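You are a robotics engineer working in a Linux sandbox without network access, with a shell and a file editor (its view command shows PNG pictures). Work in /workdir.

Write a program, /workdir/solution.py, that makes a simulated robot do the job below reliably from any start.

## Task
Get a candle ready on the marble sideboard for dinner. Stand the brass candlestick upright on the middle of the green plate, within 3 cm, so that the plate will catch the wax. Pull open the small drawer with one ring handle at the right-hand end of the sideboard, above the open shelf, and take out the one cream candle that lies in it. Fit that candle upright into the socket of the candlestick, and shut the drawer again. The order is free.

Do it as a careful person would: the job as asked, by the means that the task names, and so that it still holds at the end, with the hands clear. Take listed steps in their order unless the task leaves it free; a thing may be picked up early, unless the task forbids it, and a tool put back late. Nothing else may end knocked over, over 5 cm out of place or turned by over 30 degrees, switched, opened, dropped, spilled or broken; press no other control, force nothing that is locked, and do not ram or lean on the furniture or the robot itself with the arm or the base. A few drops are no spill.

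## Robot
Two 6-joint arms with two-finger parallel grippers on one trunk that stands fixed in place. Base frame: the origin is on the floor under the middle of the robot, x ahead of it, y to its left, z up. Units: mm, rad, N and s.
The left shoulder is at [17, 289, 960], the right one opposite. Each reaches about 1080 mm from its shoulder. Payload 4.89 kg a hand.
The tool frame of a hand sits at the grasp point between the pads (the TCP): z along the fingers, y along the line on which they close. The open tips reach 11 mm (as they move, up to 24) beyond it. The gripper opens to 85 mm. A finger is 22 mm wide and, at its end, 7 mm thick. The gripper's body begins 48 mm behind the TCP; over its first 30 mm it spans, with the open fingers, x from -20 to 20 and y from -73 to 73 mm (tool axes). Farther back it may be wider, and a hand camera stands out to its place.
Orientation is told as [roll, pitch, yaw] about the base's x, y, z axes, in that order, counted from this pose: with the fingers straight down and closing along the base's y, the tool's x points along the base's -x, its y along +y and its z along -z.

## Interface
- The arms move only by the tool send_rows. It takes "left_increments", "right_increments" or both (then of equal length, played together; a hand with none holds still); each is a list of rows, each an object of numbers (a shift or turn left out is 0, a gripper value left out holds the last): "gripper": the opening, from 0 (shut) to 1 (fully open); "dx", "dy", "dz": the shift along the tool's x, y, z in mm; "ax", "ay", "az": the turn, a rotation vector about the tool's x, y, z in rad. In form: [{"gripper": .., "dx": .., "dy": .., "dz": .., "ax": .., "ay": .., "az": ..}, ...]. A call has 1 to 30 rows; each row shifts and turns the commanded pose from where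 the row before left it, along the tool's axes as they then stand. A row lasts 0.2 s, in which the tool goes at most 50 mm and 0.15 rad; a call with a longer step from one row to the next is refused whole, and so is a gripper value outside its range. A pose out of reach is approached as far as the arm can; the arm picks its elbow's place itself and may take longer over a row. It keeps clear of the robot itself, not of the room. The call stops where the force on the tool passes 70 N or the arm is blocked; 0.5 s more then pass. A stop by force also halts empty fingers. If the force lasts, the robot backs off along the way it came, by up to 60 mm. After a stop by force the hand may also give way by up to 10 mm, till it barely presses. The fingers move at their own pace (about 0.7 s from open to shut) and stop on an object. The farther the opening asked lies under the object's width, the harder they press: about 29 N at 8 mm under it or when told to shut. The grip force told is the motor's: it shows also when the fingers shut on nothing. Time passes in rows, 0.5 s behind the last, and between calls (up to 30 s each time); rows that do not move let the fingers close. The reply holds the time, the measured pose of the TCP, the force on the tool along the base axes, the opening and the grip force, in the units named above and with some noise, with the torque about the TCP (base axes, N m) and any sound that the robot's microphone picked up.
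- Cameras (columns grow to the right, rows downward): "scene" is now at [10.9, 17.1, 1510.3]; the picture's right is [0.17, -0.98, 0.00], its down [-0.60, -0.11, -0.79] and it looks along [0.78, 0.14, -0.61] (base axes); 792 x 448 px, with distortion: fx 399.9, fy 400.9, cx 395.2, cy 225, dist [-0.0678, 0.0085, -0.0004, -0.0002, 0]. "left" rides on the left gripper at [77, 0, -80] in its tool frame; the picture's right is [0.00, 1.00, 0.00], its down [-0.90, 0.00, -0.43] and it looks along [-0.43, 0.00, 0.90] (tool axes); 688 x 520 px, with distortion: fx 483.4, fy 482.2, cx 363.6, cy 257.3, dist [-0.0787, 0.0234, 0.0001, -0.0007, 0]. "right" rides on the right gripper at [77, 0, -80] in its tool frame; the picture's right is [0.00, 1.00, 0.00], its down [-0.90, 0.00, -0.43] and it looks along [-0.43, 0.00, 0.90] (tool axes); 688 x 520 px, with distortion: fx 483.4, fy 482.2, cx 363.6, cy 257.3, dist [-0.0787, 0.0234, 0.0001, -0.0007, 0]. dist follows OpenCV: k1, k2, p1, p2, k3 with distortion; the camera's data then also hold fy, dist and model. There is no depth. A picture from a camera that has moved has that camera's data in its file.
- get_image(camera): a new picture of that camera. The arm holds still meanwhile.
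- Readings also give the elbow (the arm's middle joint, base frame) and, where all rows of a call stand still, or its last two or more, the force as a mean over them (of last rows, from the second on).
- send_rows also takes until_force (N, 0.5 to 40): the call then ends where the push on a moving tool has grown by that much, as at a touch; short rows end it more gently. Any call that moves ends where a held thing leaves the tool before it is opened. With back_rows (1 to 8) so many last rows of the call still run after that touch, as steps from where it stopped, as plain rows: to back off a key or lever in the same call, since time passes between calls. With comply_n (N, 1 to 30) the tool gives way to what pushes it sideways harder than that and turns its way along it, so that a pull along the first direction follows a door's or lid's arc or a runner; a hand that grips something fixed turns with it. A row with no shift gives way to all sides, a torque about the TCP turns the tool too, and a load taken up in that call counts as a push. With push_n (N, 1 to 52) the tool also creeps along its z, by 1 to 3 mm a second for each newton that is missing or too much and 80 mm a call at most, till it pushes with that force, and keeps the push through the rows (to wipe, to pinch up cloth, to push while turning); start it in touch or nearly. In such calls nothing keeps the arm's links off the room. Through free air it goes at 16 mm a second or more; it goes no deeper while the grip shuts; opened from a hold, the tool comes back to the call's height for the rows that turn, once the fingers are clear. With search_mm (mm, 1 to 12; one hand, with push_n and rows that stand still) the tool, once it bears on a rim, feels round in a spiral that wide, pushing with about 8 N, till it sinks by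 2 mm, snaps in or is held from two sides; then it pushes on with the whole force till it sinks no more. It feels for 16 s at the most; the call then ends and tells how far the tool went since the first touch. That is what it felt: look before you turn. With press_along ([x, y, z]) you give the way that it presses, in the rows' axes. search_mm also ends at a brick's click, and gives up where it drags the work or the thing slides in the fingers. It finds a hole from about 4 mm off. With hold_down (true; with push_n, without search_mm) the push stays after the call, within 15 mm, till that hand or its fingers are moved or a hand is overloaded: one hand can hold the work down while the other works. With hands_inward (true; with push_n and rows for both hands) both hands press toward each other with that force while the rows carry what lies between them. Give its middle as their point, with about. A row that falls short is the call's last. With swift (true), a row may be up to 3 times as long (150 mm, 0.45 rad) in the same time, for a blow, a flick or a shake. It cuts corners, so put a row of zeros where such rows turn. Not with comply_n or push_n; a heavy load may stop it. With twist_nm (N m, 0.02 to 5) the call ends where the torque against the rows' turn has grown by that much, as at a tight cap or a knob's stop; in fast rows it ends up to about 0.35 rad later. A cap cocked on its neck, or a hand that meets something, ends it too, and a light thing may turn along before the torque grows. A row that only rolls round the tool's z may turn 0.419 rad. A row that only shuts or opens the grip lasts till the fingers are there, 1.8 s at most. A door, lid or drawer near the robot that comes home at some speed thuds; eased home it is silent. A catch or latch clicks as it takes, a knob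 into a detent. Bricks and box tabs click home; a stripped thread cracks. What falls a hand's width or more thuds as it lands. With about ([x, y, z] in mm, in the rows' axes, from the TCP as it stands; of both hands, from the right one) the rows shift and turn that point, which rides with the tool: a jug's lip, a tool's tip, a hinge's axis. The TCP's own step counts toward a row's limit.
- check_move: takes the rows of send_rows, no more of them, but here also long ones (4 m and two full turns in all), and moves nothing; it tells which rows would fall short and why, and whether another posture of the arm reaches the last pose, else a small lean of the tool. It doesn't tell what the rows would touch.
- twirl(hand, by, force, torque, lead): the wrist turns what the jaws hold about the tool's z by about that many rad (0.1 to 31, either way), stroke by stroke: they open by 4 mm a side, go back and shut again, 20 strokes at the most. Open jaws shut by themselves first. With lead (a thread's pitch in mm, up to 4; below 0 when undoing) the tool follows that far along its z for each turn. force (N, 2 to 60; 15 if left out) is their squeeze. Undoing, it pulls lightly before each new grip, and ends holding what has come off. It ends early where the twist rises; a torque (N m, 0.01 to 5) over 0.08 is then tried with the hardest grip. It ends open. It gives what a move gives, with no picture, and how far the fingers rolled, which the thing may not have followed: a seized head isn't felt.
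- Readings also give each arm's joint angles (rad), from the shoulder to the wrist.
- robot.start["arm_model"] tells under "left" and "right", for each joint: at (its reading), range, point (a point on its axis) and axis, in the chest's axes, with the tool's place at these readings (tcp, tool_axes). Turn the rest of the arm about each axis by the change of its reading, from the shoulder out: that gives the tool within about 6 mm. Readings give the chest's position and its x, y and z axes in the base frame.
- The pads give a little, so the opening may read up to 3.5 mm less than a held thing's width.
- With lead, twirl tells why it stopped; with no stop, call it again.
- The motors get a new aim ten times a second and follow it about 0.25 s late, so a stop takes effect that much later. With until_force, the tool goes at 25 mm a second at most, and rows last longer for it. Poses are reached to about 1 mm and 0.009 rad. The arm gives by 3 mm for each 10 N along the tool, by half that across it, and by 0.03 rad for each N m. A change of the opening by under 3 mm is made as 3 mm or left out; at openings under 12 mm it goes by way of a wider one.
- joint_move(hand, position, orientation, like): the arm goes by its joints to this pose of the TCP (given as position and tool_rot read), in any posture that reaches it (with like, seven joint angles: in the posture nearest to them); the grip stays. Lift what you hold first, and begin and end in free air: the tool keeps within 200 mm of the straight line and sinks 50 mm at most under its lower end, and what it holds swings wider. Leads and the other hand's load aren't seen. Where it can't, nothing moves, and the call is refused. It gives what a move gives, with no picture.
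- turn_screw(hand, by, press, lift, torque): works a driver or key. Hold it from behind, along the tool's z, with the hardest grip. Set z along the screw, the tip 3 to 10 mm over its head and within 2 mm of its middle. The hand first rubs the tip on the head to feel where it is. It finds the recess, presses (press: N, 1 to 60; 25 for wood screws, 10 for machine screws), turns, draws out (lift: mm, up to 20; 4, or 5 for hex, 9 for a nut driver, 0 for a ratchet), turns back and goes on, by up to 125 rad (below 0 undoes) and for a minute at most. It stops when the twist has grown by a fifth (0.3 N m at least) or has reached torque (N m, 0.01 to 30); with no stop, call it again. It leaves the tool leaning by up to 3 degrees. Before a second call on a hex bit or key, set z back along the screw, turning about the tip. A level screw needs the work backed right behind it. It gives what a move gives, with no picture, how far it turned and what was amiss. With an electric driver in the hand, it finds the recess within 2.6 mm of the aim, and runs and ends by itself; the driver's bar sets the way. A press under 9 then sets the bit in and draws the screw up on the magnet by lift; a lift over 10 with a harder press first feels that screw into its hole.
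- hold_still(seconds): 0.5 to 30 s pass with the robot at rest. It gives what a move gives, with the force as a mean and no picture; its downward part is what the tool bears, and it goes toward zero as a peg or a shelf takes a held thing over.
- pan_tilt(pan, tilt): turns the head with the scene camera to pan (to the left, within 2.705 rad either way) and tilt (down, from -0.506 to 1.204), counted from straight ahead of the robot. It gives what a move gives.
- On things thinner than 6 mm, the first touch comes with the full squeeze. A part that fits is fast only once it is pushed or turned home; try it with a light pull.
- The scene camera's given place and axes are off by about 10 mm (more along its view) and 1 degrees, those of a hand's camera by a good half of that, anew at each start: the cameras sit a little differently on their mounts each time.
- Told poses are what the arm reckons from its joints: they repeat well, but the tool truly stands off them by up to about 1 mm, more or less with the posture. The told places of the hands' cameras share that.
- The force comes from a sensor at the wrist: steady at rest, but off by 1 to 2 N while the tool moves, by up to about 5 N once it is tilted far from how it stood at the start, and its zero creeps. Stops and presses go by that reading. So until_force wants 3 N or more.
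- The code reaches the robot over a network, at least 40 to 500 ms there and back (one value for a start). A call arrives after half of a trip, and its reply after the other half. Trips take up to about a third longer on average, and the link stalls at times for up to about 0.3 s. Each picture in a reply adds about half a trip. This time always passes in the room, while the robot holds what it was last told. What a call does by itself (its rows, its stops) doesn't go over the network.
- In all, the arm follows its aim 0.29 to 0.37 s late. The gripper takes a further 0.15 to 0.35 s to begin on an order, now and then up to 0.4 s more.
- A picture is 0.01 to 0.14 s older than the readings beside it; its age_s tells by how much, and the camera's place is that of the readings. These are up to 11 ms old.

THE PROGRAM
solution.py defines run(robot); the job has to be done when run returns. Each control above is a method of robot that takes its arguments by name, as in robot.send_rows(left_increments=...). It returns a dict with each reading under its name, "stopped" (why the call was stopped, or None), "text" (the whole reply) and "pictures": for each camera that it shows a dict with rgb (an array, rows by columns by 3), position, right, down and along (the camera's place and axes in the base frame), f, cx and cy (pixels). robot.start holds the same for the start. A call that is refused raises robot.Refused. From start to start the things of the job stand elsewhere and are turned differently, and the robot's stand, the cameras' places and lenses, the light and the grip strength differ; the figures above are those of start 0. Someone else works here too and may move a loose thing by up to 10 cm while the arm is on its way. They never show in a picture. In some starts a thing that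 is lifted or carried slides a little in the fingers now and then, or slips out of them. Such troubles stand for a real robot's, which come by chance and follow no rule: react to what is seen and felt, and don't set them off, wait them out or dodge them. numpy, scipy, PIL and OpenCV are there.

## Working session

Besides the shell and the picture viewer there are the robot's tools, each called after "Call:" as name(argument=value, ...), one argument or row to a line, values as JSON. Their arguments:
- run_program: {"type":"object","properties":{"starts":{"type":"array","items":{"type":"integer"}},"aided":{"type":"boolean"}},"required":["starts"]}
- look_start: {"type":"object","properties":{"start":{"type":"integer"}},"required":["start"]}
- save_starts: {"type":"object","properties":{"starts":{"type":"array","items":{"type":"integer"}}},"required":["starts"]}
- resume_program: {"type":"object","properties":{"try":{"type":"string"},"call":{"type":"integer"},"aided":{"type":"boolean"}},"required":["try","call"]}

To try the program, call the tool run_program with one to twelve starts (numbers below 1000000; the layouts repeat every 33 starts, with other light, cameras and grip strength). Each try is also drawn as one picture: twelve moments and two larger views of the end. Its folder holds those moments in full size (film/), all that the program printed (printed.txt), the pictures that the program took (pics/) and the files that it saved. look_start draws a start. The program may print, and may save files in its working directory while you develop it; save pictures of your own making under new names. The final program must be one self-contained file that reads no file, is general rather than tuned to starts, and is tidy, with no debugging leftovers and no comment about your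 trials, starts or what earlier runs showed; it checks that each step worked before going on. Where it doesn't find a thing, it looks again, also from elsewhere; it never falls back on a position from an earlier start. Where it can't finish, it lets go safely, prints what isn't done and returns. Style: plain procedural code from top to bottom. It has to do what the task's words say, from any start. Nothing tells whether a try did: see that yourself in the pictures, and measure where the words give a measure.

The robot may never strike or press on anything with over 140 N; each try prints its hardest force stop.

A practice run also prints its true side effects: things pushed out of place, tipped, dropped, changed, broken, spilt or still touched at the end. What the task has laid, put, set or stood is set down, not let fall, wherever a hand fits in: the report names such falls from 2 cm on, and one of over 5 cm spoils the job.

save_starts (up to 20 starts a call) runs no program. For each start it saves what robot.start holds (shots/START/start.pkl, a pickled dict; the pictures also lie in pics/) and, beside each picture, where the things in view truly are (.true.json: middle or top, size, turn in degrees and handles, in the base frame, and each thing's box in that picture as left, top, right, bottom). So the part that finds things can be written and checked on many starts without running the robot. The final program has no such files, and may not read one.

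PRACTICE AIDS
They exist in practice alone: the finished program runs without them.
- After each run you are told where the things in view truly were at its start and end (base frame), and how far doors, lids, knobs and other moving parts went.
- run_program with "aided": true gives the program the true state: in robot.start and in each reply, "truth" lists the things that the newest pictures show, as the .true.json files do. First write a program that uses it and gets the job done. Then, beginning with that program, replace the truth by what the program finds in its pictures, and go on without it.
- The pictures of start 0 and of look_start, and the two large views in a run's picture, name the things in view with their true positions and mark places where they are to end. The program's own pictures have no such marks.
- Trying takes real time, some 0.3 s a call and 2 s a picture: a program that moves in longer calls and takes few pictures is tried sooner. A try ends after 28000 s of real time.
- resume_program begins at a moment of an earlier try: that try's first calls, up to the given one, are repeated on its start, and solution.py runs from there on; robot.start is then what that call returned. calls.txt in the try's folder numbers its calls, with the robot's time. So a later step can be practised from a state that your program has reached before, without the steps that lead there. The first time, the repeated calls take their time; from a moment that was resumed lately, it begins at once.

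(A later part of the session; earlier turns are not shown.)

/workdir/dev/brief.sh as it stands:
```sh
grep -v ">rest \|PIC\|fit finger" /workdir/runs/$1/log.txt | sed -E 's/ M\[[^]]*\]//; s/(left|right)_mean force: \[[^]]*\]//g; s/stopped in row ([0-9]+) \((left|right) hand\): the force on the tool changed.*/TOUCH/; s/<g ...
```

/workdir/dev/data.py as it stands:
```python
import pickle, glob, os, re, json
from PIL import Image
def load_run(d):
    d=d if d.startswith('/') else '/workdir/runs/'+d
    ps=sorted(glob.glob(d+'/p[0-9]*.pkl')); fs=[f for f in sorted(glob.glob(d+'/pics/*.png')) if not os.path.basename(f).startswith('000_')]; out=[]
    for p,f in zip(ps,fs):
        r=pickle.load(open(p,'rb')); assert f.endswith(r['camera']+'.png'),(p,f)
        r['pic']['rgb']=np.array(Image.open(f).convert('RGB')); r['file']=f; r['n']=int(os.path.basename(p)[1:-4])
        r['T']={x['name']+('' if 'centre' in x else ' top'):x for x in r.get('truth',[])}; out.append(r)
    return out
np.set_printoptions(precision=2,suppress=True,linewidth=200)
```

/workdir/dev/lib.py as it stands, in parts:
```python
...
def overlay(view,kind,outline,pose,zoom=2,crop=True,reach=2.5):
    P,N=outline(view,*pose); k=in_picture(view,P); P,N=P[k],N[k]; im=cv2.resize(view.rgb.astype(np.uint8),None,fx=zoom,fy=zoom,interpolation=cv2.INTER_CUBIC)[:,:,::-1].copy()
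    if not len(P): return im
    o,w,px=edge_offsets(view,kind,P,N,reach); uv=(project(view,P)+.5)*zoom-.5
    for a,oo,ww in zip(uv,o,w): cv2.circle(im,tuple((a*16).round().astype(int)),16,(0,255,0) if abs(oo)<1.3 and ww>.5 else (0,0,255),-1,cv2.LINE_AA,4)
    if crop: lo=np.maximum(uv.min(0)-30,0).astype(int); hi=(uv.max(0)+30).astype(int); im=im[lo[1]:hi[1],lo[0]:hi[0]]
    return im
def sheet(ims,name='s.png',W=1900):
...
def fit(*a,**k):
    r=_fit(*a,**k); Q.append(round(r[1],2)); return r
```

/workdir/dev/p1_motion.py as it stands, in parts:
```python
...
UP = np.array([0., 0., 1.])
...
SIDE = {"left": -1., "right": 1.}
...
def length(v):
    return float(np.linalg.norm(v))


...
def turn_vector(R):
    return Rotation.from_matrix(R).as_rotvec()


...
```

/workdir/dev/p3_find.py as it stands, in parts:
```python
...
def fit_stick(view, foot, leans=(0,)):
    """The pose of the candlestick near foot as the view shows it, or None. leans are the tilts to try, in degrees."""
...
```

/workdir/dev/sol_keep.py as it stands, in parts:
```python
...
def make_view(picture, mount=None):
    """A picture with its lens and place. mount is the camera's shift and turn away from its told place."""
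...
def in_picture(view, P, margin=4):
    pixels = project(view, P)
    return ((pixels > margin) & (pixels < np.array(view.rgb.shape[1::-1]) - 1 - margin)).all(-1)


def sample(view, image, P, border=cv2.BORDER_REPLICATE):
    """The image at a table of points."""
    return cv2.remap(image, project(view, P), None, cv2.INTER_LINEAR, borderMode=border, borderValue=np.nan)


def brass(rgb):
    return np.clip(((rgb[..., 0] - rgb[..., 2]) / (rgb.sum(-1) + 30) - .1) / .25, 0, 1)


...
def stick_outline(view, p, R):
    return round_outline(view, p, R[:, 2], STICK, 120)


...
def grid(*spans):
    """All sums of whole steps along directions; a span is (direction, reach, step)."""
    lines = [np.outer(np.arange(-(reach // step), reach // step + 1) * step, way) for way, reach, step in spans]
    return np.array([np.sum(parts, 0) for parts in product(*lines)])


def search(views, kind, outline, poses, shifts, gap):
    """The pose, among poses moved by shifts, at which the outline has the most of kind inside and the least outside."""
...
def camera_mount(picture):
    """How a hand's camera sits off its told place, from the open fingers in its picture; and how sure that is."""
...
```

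View /workdir/runs/015_start9/pics/026_left.png

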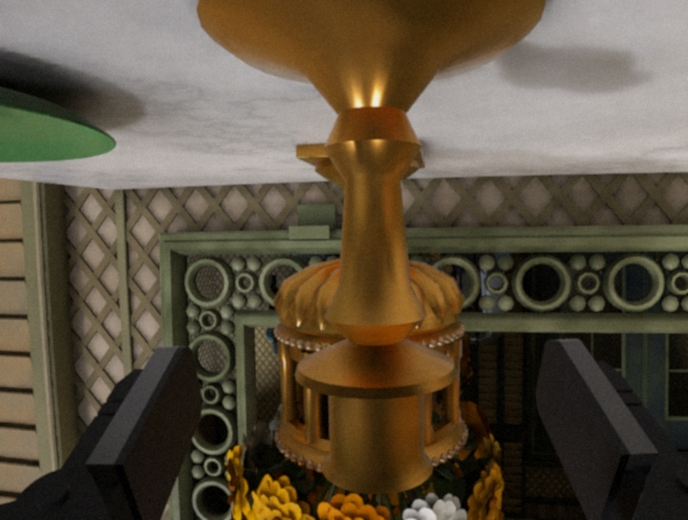

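```bash
cd /workdir; cat > dev/t14.py <<'EOF'
exec(open('/workdir/dev/lib.py').read())
import sys
def startpic(d,c):
    j=json.load(open(d+'/pics/000_%s.json'%c)); j['rgb']=np.array(Image.open(d+'/pics/000_%s.png'%c).convert('RGB')); return j
print(json.load(open('/workdir/runs/015_start9/pics/000_left.json')))
for s in range(33):
    S=pickle.load(open('/workdir/shots/%d/start.pkl'%s,'rb'))
    print(s,[round(camera_mount(S['pictures'][c])[1],2) for c in ('left','right')],end='; ')
S=pickle.load(open('/workdir/shots/9/start.pkl','rb'))
m,q=camera_mount(S['pictures']['left']); print(m[0],np.degrees(turn_vector(m[1])),q)
Rs=load_run('015_start9'); ims=[]
for r in Rs[4:6]:
    print(r['who'],r['camera']); v=make_view(r['pic'],m); T=np.array(r['T']['brass candlestick']['centre'])-76*UP
    Q.clear(); s=fit_stick(v,T); print(s and s[0]-T,Q)
    ims.append(overlay(v,brass,stick_outline,s or (T,np.eye(3)),1.3,False))
sheet(ims)
EOF
python3 dev/t14.py
```

```text
{'position': [276.4, 159.0, 1405.5], 'right': [0.0012, 1.0, -0.0009], 'down': [0.902, -0.0006, 0.4318], 'along': [0.4318, -0.0013, -0.902], 'f': 483.4, 'cx': 363.6, 'cy': 257.3, 'fy': 482.2, 'dist': [-0.0787, 0.0234, 0.0001, -0.0007, 0], 'model': 'radial', 'age_s': 0.129}
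0 [0.89, 0.89]; 1 [0.75, 0.77]; 2 [0.85, 0.88]; 3 [0.74, 0.9]; 4 [0.82, 0.63]; 5 [0.8, 0.91]; 6 [0.77, 0.67]; 7 [0.88, 0.71]; 8 [0.76, 0.89]; 9 [0.81, 0.65]; 10 [0.76, 0.89]; 11 [0.68, 0.88]; 12 [0.67, 0.82]; 13 [0.68, 0.87]; 14 [0.91, 0.87]; 15 [0.77, 0.64]; 16 [0.39, 0.73]; 17 [0.78, 0.83]; 18 [0.92, 0.86]; 19 [0.84, 0.86]; 20 [0.73, 0.89]; 21 [0.72, 0.72]; 22 [0.75, 0.83]; 23 [0.77, 0.61]; 24 [0.77, 0.92]; 25 [0.91, 0.83]; 26 [0.67, 0.92]; 27 [0.73, 0.68]; 28 [0.66, 0.69]; 29 [0.73, 0.87]; 30 [0.86, 0.82]; 31 [0.78, 0.7]; 32 [0.8, 0.84]; [-1.44  2.   -2.52] [0.03 0.3  0.95] 0.8055555555555556
stand_stick>take_stick>look left
None [0.53]
stand_stick>take_stick>look left
None [0.42]
```

View /workdir/dev/s.png

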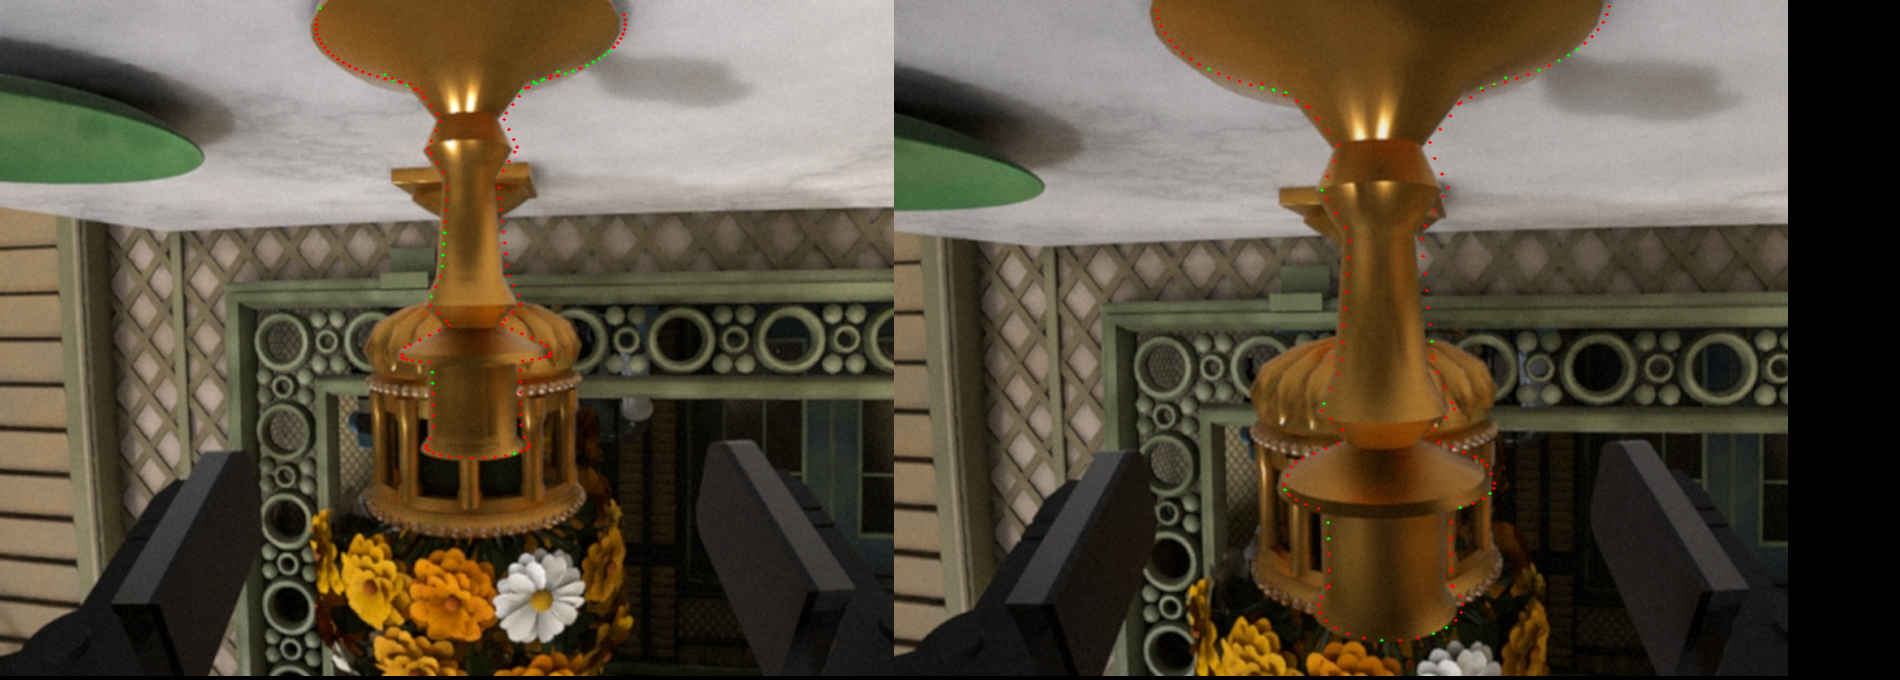

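```bash
cd /workdir; cat > dev/t15.py <<'EOF'
exec(open('/workdir/dev/lib.py').read())
import sys
from multiprocessing import Pool
def clear_stick_outline(view,p,R):
    P,N=stick_outline(view,p,R)
    clear=brass(sample(view,view.rgb,(P+5*N)[None]))[0]<.75
    return P[clear],N[clear]
def fs(view,foot,ol):
    X,Y,_=np.eye(3)
    rough=search([view],brass,stick_outline,[(foot,np.eye(3))],grid((X,16,2),(Y,16,2),(UP,4,2)),2)
    seen,q=fit([view],brass,ol,rough,(5,5,3,.7,.7,0))
    return seen,q,in_picture(view,ol(view,*seen)[0]).sum()/max(1,len(stick_outline(view,*seen)[0]))
def job(d):
    out=[]; Rs=load_run(d); s=int(d.split('start')[-1]); S=pickle.load(open('/workdir/shots/%d/start.pkl'%s,'rb'))
    M={c:camera_mount(S['pictures'][c]) for c in SIDE}
    for r in Rs[:22 if s!=9 else 8]:
        if r['camera']=='scene' or 'stand_stick' not in r['who'] and 'socket' not in r['who']: continue
        if 'brass candlestick' not in r['T'] or 'carry' in r['who']: continue
        c=r['camera']
        if r[c+'_opening']>84 and M[c][1]<.93:
            m=camera_mount(r['pic']); M[c]=max(M[c],m,key=lambda x:x[1])
        v=make_view(r['pic'],M[c][0] if M[c][1]>.68 else None); T=np.array(r['T']['brass candlestick']['centre'])-76*UP
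        a=fs(v,T,stick_outline); b=fs(v,T,clear_stick_outline)
        # false places
        worst=(0,0)
        if 'take_stick' in r['who']:
            for dx,dy in [(x,y) for x in (-60,0,60,120,200) for y in (-90,-45,0,45,90)]:
                if abs(dy)<20 and abs(dx)<70: continue
                f=fs(v,T+[dx,dy,0],clear_stick_outline)
                if f[2]>.25 and length(f[0][0]-T)>25: worst=max(worst,(round(f[1],2),round(f[2],2)))
        out.append('%s %d %s old %.2f %.2f %s new %.2f %.2f %s false %s'%(d.split('/')[-1],r['n'],r['who'][-22:],a[1],a[2],a[0][0]-T,b[1],b[2],b[0][0]-T,worst))
    return out
with Pool(8) as P:
    for o in P.map(job,sorted(glob.glob('/workdir/runs/01[015]_*'))):
        for l in o:
            if 'take_stick' in l or float(l.split('new')[1].split()[0])<.7 or float(l.split('new')[1].split()[1])<.5: print(l)
EOF
nproc; OMP_NUM_THREADS=1 python3 dev/t15.py
```

```text
2
010_start0 11 genexpr>>views_of>look old 0.89 0.25 [ 0.46  0.43 -1.46] new 0.89 0.25 [ 0.46  0.43 -1.46] false (0, 0)
010_start0 13 stand_stick>look old 0.92 0.25 [-1.44  0.05  0.1 ] new 0.92 0.25 [-1.44  0.05  0.1 ] false (0, 0)
010_start0 21 _stick>take_stick>look old 0.62 0.65 [-2.41 -0.4   1.15] new 0.69 0.56 [-2.41 -0.4   1.16] false (0.33, np.float64(0.32))
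010_start0 32 _stick>take_stick>look old 0.84 0.82 [-2.42 -0.6   1.18] new 0.87 0.79 [-2.44 -0.6   1.18] false (0.17, np.float64(0.58))
010_start0 35 _stick>take_stick>look old 0.75 0.80 [-3.07 -0.95  1.08] new 0.78 0.76 [-3.08 -0.97  1.1 ] false (0.26, np.float64(0.55))
010_start21 11 genexpr>>views_of>look old 0.97 0.33 [-2.03 -1.92  0.2 ] new 0.97 0.31 [-2.05 -1.96  0.35] false (0, 0)
010_start21 13 stand_stick>look old 0.97 0.33 [-2.   -1.83  0.1 ] new 0.97 0.31 [-2.03 -1.88  0.24] false (0, 0)
010_start21 21 _stick>take_stick>look old 0.86 0.88 [-1.56 -2.16  0.05] new 0.86 0.86 [-1.56 -2.15  0.06] false (0.29, np.float64(0.45))
010_start21 24 _stick>take_stick>look old 0.82 0.85 [-1.25 -1.59  0.13] new 0.82 0.85 [-1.25 -1.59  0.13] false (0.28, np.float64(0.27))
011_start1 11 genexpr>>views_of>look old 0.00 0.00 [-16. -16.  -4.] new 0.00 0.00 [-16. -16.  -4.] false (0, 0)
011_start1 13 stand_stick>look old 0.00 0.00 [-16. -16.  -4.] new 0.00 0.00 [-16. -16.  -4.] false (0, 0)
011_start1 21 _stick>take_stick>look old 0.84 0.79 [-0.13  0.76 -0.42] new 0.84 0.79 [-0.13  0.76 -0.42] false (0.17, np.float64(0.37))
011_start1 24 _stick>take_stick>look old 0.77 0.77 [-0.01  0.83 -0.53] new 0.77 0.76 [ 0.33  0.89 -0.47] false (0.25, np.float64(0.55))
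011_start15 11 genexpr>>views_of>look old 0.00 0.00 [-16. -16.  -4.] new 0.00 0.00 [-16. -16.  -4.] false (0, 0)
011_start15 13 stand_stick>look old 0.00 0.00 [-16. -16.  -4.] new 0.00 0.00 [-16. -16.  -4.] false (0, 0)
011_start15 21 _stick>take_stick>look old 0.89 0.84 [ 2.82 -0.87 -0.03] new 0.89 0.84 [ 2.83 -0.83 -0.03] false (0.28, np.float64(0.4))
011_start15 24 _stick>take_stick>look old 0.87 0.81 [ 2.94 -0.02  0.35] new 0.86 0.79 [ 2.93 -0.03  0.37] false (0.35, np.float64(0.59))
011_start16 11 genexpr>>views_of>look old 0.00 0.08 [ 0. -2.  4.] new 0.00 0.08 [ 0. -2.  4.] false (0, 0)
011_start16 13 stand_stick>look old 0.00 0.08 [ 0. -2.  4.] new 0.00 0.08 [ 0. -2.  4.] false (0, 0)
011_start16 21 _stick>take_stick>look old 0.84 0.86 [ 0.99 -0.7  -0.66] new 0.84 0.86 [ 0.99 -0.7  -0.66] false (0.26, np.float64(0.48))
011_start16 24 _stick>take_stick>look old 0.86 0.85 [ 1.64  0.97 -0.52] new 0.86 0.84 [ 1.64  0.97 -0.52] false (0.18, np.float64(0.64))
011_start18 11 genexpr>>views_of>look old 0.65 0.99 [-2.19 -1.89 -1.44] new 0.65 0.99 [-2.19 -1.89 -1.44] false (0, 0)
011_start18 13 stand_stick>look old 0.65 0.99 [-2.18 -1.91 -1.42] new 0.65 0.99 [-2.18 -1.91 -1.42] false (0, 0)
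011_start18 17 _stick>take_stick>look old 0.87 0.82 [-2.29 -1.96 -0.29] new 0.90 0.82 [-2.33 -1.97 -0.29] false (0.23, np.float64(0.6))
011_start18 20 _stick>take_stick>look old 0.81 0.81 [-1.94 -1.77  0.11] new 0.81 0.80 [-1.93 -1.76  0.12] false (0.2, np.float64(0.56))
011_start2 11 genexpr>>views_of>look old 0.00 0.00 [-16. -16.  -4.] new 0.00 0.00 [-16. -16.  -4.] false (0, 0)
011_start2 13 stand_stick>look old 0.00 0.00 [-16. -16.  -4.] new 0.00 0.00 [-16. -16.  -4.] false (0, 0)
011_start2 21 _stick>take_stick>look old 0.89 0.83 [-2.25 -1.51  0.22] new 0.90 0.79 [-2.21 -1.51  0.21] false (0.16, np.float64(0.66))
011_start2 24 _stick>take_stick>look old 0.75 0.83 [-1.53 -1.75  0.41] new 0.76 0.78 [-1.49 -1.75  0.42] false (0.2, np.float64(0.57))
011_start2 38 genexpr>>views_of>look old 0.94 0.47 [ 1.22 -1.04 -0.58] new 0.94 0.47 [ 1.22 -1.04 -0.58] false (0, 0)
011_start2 40 stand_stick>look old 0.94 0.47 [ 1.26 -1.   -0.55] new 0.94 0.47 [ 1.26 -1.   -0.55] false (0, 0)
011_start2 44 _stick>take_stick>look old 0.69 0.82 [-0.57 -1.5   1.11] new 0.82 0.66 [-0.61 -1.52  1.11] false (0.28, np.float64(0.5))
011_start2 47 _stick>take_stick>look old 0.71 0.82 [-1.06 -1.43  0.85] new 0.76 0.62 [-0.42 -1.28  0.87] false (0.36, np.float64(0.28))
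011_start5 11 genexpr>>views_of>look old 0.00 0.00 [-16. -16.  -4.] new 0.00 0.00 [-16. -16.  -4.] false (0, 0)
011_start5 13 stand_stick>look old 0.00 0.00 [-16. -16.  -4.] new 0.00 0.00 [-16. -16.  -4.] false (0, 0)
011_start5 21 _stick>take_stick>look old 0.81 0.85 [-0.49 -0.27  0.83] new 0.85 0.81 [-0.5  -0.27  0.82] false (0.24, np.float64(0.59))
011_start5 24 _stick>take_stick>look old 0.81 0.81 [ 0.5  -0.37  1.24] new 0.81 0.73 [ 0.24 -0.34  1.27] false (0.21, np.float64(0.55))
015_start10 11 genexpr>>views_of>look old 0.94 0.14 [ 1.84  0.37 -2.21] new 0.94 0.14 [ 1.84  0.37 -2.21] false (0, 0)
015_start10 13 stand_stick>look old 0.89 0.14 [-0.75 -0.93  1.78] new 0.89 0.14 [-0.75 -0.93  1.78] false (0, 0)
015_start10 21 _stick>take_stick>look old 0.85 0.83 [-0.71 -1.35 -0.94] new 0.85 0.80 [-0.72 -1.35 -0.93] false (0.2, np.float64(0.59))
015_start10 24 _stick>take_stick>look old 0.78 0.80 [-1.16 -1.26 -0.74] new 0.80 0.72 [-1.14 -1.26 -0.69] false (0.23, np.float64(0.56))
015_start11 11 genexpr>>views_of>look old 0.00 0.00 [-16. -16.  -4.] new 0.00 0.00 [-16. -16.  -4.] false (0, 0)
015_start11 13 stand_stick>look old 0.00 0.00 [-16. -16.  -4.] new 0.00 0.00 [-16. -16.  -4.] false (0, 0)
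015_start11 21 _stick>take_stick>look old 0.68 0.85 [-0.1   1.95 -0.14] new 0.79 0.62 [-0.12  1.94 -0.12] false (0.26, np.float64(0.34))
015_start11 24 _stick>take_stick>look old 0.57 0.81 [0.07 1.59 0.32] new 0.70 0.58 [0.03 1.58 0.28] false (0.21, np.float64(0.4))
015_start12 11 genexpr>>views_of>look old 0.98 0.32 [-0.02  3.23 -3.72] new 0.98 0.32 [-0.02  3.23 -3.72] false (0, 0)
015_start12 13 stand_stick>look old 0.98 0.32 [-0.04  3.26 -3.64] new 0.98 0.32 [-0.04  3.26 -3.64] false (0, 0)
015_start12 21 _stick>take_stick>look old 0.83 0.85 [-5.64 -4.96 -4.21] new 0.87 0.80 [-5.66 -4.96 -4.22] false (0.22, np.float64(0.58))
015_start12 26 genexpr>>views_of>look old 0.94 0.32 [ 0.79  3.73 -3.84] new 0.94 0.32 [ 0.79  3.73 -3.84] false (0, 0)
015_start12 28 stand_stick>look old 0.91 0.32 [ 0.84  3.96 -3.87] new 0.91 0.32 [ 0.84  3.96 -3.87] false (0, 0)
015_start12 36 _stick>take_stick>look old 0.90 0.83 [-3.55  0.03 -1.42] new 0.90 0.82 [-3.55  0.03 -1.43] false (0.21, np.float64(0.58))
015_start12 39 _stick>take_stick>look old 0.81 0.78 [-3.93 -0.22 -1.04] new 0.81 0.77 [-3.93 -0.22 -1.05] false (0.23, np.float64(0.26))
015_start13 11 genexpr>>views_of>look old 0.46 0.80 [ 1.49  0.97 -3.45] new 0.46 0.80 [ 1.49  0.97 -3.45] false (0, 0)
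015_start13 13 stand_stick>look old 0.46 0.80 [ 0.39 -1.19 -1.82] new 0.46 0.80 [ 0.39 -1.19 -1.82] false (0, 0)
015_start13 21 _stick>take_stick>look old 0.81 0.84 [ 0.69 -1.62  0.18] new 0.83 0.77 [ 0.72 -1.62  0.17] false (0.24, np.float64(0.47))
015_start13 24 _stick>take_stick>look old 0.73 0.84 [ 1.26 -1.37  0.19] new 0.87 0.70 [ 1.38 -1.38  0.24] false (0.24, np.float64(0.44))
015_start14 17 _stick>take_stick>look old 0.76 0.89 [0.37 3.29 0.15] new 0.86 0.69 [0.38 3.27 0.15] false (0.38, np.float64(0.38))
015_start14 20 _stick>take_stick>look old 0.72 0.82 [ 0.76  2.82 -0.02] new 0.80 0.64 [ 0.6   2.84 -0.03] false (0.43, np.float64(0.3))
015_start23 11 genexpr>>views_of>look old 0.00 0.00 [-16. -16.  -4.] new 0.00 0.00 [-16. -16.  -4.] false (0, 0)
015_start23 13 stand_stick>look old 0.00 0.00 [-16. -16.  -4.] new 0.00 0.00 [-16. -16.  -4.] false (0, 0)
015_start23 21 _stick>take_stick>look old 0.77 0.83 [-0.7   0.58 -0.48] new 0.82 0.75 [-0.72  0.47 -0.48] false (0.24, np.float64(0.51))
015_start23 24 _stick>take_stick>look old 0.73 0.82 [-0.88  0.06 -0.29] new 0.77 0.78 [-0.88 -0.01 -0.31] false (0.27, np.float64(0.33))
015_start23 85 ndle>socket_views>look old 0.89 0.54 [-0.5   1.74 -0.94] new 0.94 0.49 [-0.52  1.72 -0.92] false (0, 0)
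015_start8 11 genexpr>>views_of>look old 0.12 0.88 [-13.75 -19.79  -4.86] new 0.12 0.88 [-13.75 -19.79  -4.86] false (0, 0)
015_start8 13 stand_stick>look old 0.12 0.88 [-13.69 -19.67  -4.93] new 0.12 0.88 [-13.69 -19.67  -4.93] false (0, 0)
015_start8 21 _stick>take_stick>look old 0.87 0.83 [-1.69  1.69 -0.04] new 0.88 0.83 [-1.69  1.69 -0.04] false (0.19, np.float64(0.6))
015_start8 24 _stick>take_stick>look old 0.85 0.84 [-0.92  1.77  0.18] new 0.87 0.81 [-0.89  1.77  0.19] false (0.17, np.float64(0.56))
015_start9 11 genexpr>>views_of>look old 0.90 0.36 [ 1.93  1.97 -4.02] new 0.90 0.36 [ 1.93  1.97 -4.02] false (0, 0)
015_start9 13 stand_stick>look old 0.94 0.36 [ 1.82  1.96 -3.9 ] new 0.94 0.36 [ 1.82  1.96 -3.9 ] false (0, 0)
015_start9 17 _stick>take_stick>look old 0.53 0.83 [ 1.71 -2.08  0.28] new 0.79 0.49 [-0.51 -1.74  0.83] false (0.24, np.float64(0.49))
015_start9 20 _stick>take_stick>look old 0.39 0.81 [-5.6  -0.96  1.53] new 0.47 0.57 [-6.75 -0.84  1.68] false (0.3, np.float64(0.43))
```

```bash
cd /workdir; cat > dev/t14.py <<'EOF'
exec(open('/workdir/dev/t15.py').read().split('def job')[0])
S=pickle.load(open('/workdir/shots/9/start.pkl','rb'))
m,q=camera_mount(S['pictures']['left'])
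Rs=load_run('015_start9'); ims=[]
for r in Rs[5:6]:
    v=make_view(r['pic'],m); T=np.array(r['T']['brass candlestick']['centre'])-76*UP
    X,Y,_=np.eye(3)
    rough=search([v],brass,stick_outline,[(T,np.eye(3))],grid((X,16,2),(Y,16,2),(UP,4,2)),2); print(rough[0]-T)
    for st in (rough,(T,np.eye(3))):
      for reaches in [(8,4,2.5),(10,8,4,2.5)]:
        s,q=fit([v],brass,clear_stick_outline,st,(5,5,3,.7,.7,0),reaches); print(s[0]-T,q,np.degrees(s[1][:2,2]))
      ims.append(overlay(v,brass,clear_stick_outline,s,1.35,False))
sheet(ims)
EOF
python3 dev/t14.py
```

```text
[-8.  0.  2.]
[-6.75 -0.84  1.68] 0.4742268041237113 [0.03 0.03]
[-1.2  -1.6   0.81] 0.6326530612244898 [ 0.49 -0.03]
[-0.78 -1.65  0.75] 0.6530612244897959 [ 0.27 -0.01]
[-0.64 -1.66  0.75] 0.6224489795918368 [0.21 0.01]
```

View /workdir/dev/s.png

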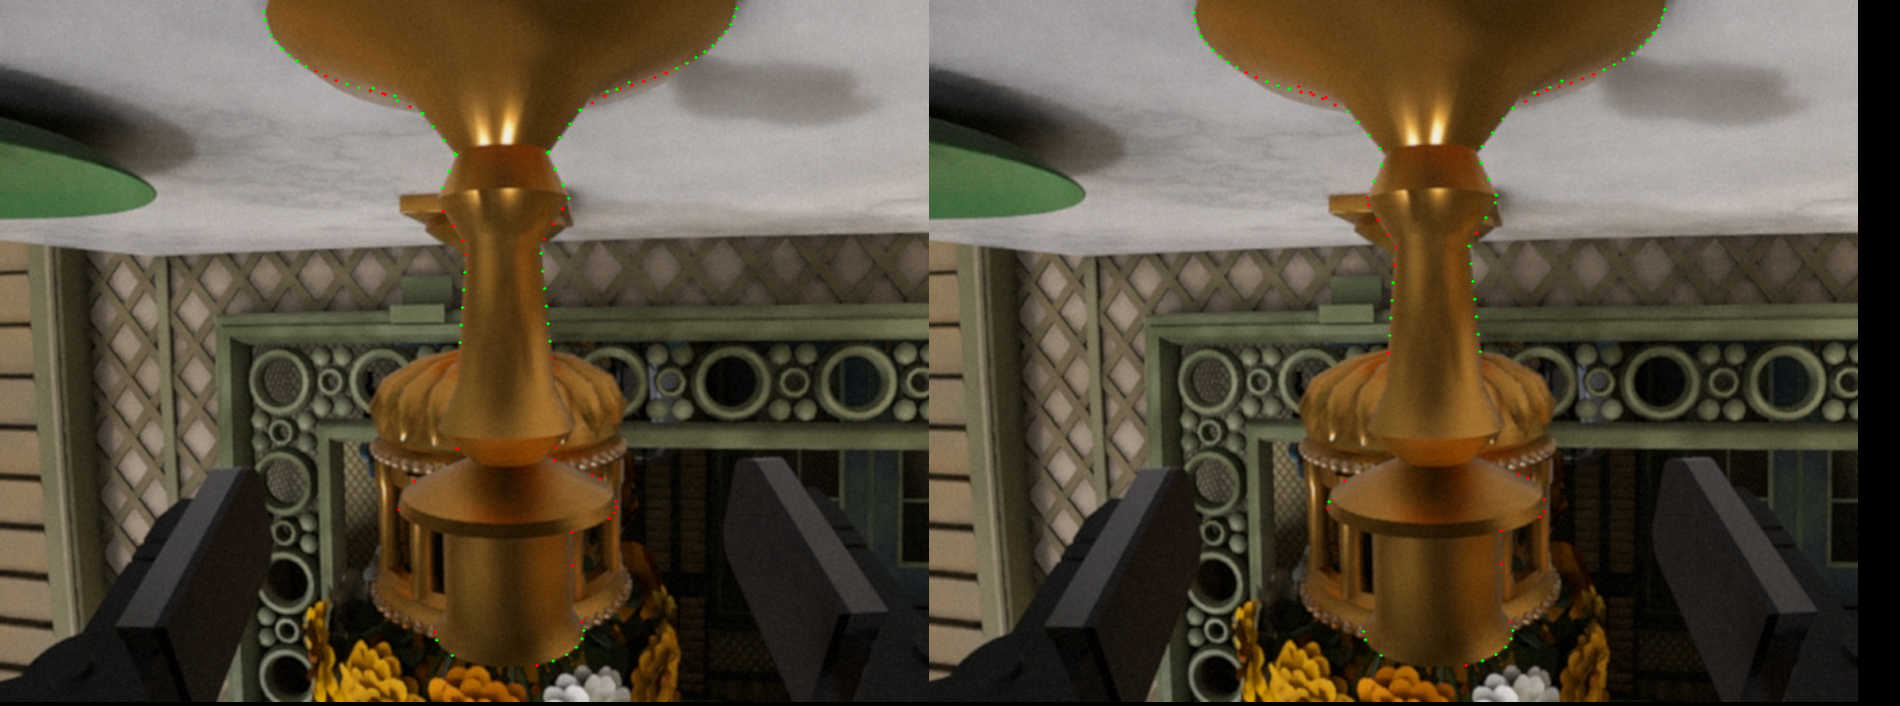

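```bash
cd /workdir; sh dev/brief.sh 015_start11 230 | grep -i "shut_drawer"; echo;  sh dev/brief.sh 015_start10 230 | grep -i "shut_drawer"; echo; sh dev/brief.sh 015_start12 170 | sed -n 9,32p; grep -l thud runs/01[0-5]*/log.txt
```

```text
107 shut_drawer>travel t238 r [287.1, -72.5, 980.1] F[-0.5, 0.0, 1.3] op0.0/26.1  
108 shut_drawer>move t243 r [286.8, -72.4, 860.7] F[-0.8, 1.1, 1.2] op0.0/26.1 {'until_force': 8} 
109 shut_drawer t260 r [672.8, -74.3, 848.4] F[-4.1, 1.3, 3.3] op0.0/25.9 {'until_force': 25} 
110 shut_drawer>move t265 r [686.8, -74.3, 848.3] F[-2.6, 1.2, 4.1] op0.0/24.5 {'until_force': 15} heard: thud TOUCH
111 shut_drawer>shift>move t267 r [627.4, -74.6, 877.4] F[-2.1, 1.5, 3.4] op0.0/25.5  
112 shut_drawer>look_at_ring>travel t268 r [633.8, -144.8, 861.5] F[-2.4, 1.2, 3.6] op84.3/0.1  
115 shut_drawer>park>travel t275 r [343.7, -422.5, 1115.0] F[0.2, 0.9, 0.2] op85.2/0.2  

107 shut_drawer>travel t220 r [338.2, -125.8, 978.2] F[0.7, -0.3, -0.4] op0.0/22.4  
108 shut_drawer>move t226 r [337.9, -127.0, 857.6] F[0.8, 0.2, -0.3] op0.0/22.5 {'until_force': 8} 
109 shut_drawer t242 r [724.5, -126.2, 846.1] F[-4.5, -0.2, -0.8] op0.0/18.3 {'until_force': 25} 
110 shut_drawer>move t247 r [736.9, -126.3, 845.9] F[-2.1, 0.3, -0.9] op0.0/18.3 {'until_force': 15} TOUCH
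111 shut_drawer>shift>move t249 r [677.1, -126.4, 874.8] F[-0.6, 1.0, -0.6] op0.0/22.0  
112 shut_drawer>look_at_ring>travel t250 r [684.3, -195.8, 861.3] F[-0.6, 0.9, -0.7] op85.2/0.0  
115 shut_drawer>park>travel t256 r [342.4, -420.8, 1113.3] F[1.0, -0.5, -0.8] op85.2/0.0  

8 survey>park>travel t16 r [342.4, -421.2, 1116.0] F[1.0, 0.1, 0.6] op85.2/0.0  
9 stand_stick>find>views_of>travel t20 r [837.3, -69.0, 1185.2] F[0.4, -0.3, 0.1] op85.2/0.0  
   # fit plate 0.99 [917.9   -6.78 929.81] err [-0.1   1.22 -0.19]
   # fit stick 0.98 [929.08 297.59 926.9 ] err [-0.24  3.52 -3.1 ]
14 stand_stick>park>travel t29 r [342.7, -421.4, 1115.2] F[0.2, -0.2, 0.2] op85.2/0.1  
15 stand_stick>find>views_of>travel t34 l [845.5, 322.4, 1180.3] F[-0.4, 0.5, 0.4] op85.2/0.1  
   # fit stick 0.92 [922.28 290.52 930.99] err [-5.58 -2.13  0.97]
18 stand_stick>park>travel t41 l [342.9, 422.1, 1116.6] F[0.4, 0.8, 0.4] op85.2/0.1  
19 stand_stick>take_stick>travel t44 l [802.8, 294.1, 1066.4] F[-2.7, 3.0, 0.1] op85.2/0.0  
   # fit stick 0.8 [934.48 369.11 925.73] err [-5.4  -3.37 -4.29]
22 stand_stick>take_stick>move t48 l [802.7, 294.3, 1066.3] F[-2.7, 3.4, 0.1] op85.2/0.1   
23 stand_stick>park>travel t52 l [342.5, 421.4, 1115.6] F[0.1, 0.5, 0.7] op85.2/0.0  
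24 stand_stick>find>views_of>travel t57 r [800.5, -63.6, 1185.0] F[0.3, 0.0, 0.9] op85.2/0.0  
   # fit plate 1.0 [918.44  -7.06 929.77] err [ 0.44  0.94 -0.23]
   # fit stick 0.92 [939.68 376.16 928.45] err [-0.52  2.14 -1.55]
29 stand_stick>park>travel t66 r [342.8, -421.6, 1116.1] F[0.7, 0.1, 0.2] op85.2/0.1  
30 stand_stick>find>views_of>travel t70 l [804.0, 378.5, 1179.6] F[-0.5, 0.5, 1.1] op85.2/0.1  
   # fit stick 0.91 [935.65 374.56 928.47] err [-3.78  0.48 -1.53]
33 stand_stick>park>travel t77 l [342.7, 421.5, 1115.9] F[0.0, 0.2, 0.0] op85.2/0.0  
34 stand_stick>take_stick>travel t81 l [815.5, 364.6, 1066.3] F[-3.0, 3.3, -0.2] op85.2/0.0  
   # fit stick 0.91 [936.57 374.05 928.52] err [-2.83  0.11 -1.48]
37 stand_stick>take_stick>move t84 l [881.0, 369.8, 1040.3] F[-2.7, 3.4, 0.7] op85.2/0.1  
   # fit stick 0.83 [936.82 373.84 928.98] err [-2.62 -0.1  -1.02]
40 stand_stick>take_stick>move t89 l [936.6, 373.9, 1017.2] F[-3.5, 2.8, 0.8] op85.2/0.0 {'until_force': 6} 
runs/010_start0/log.txt
runs/010_start21/log.txt
runs/015_start11/log.txt
```

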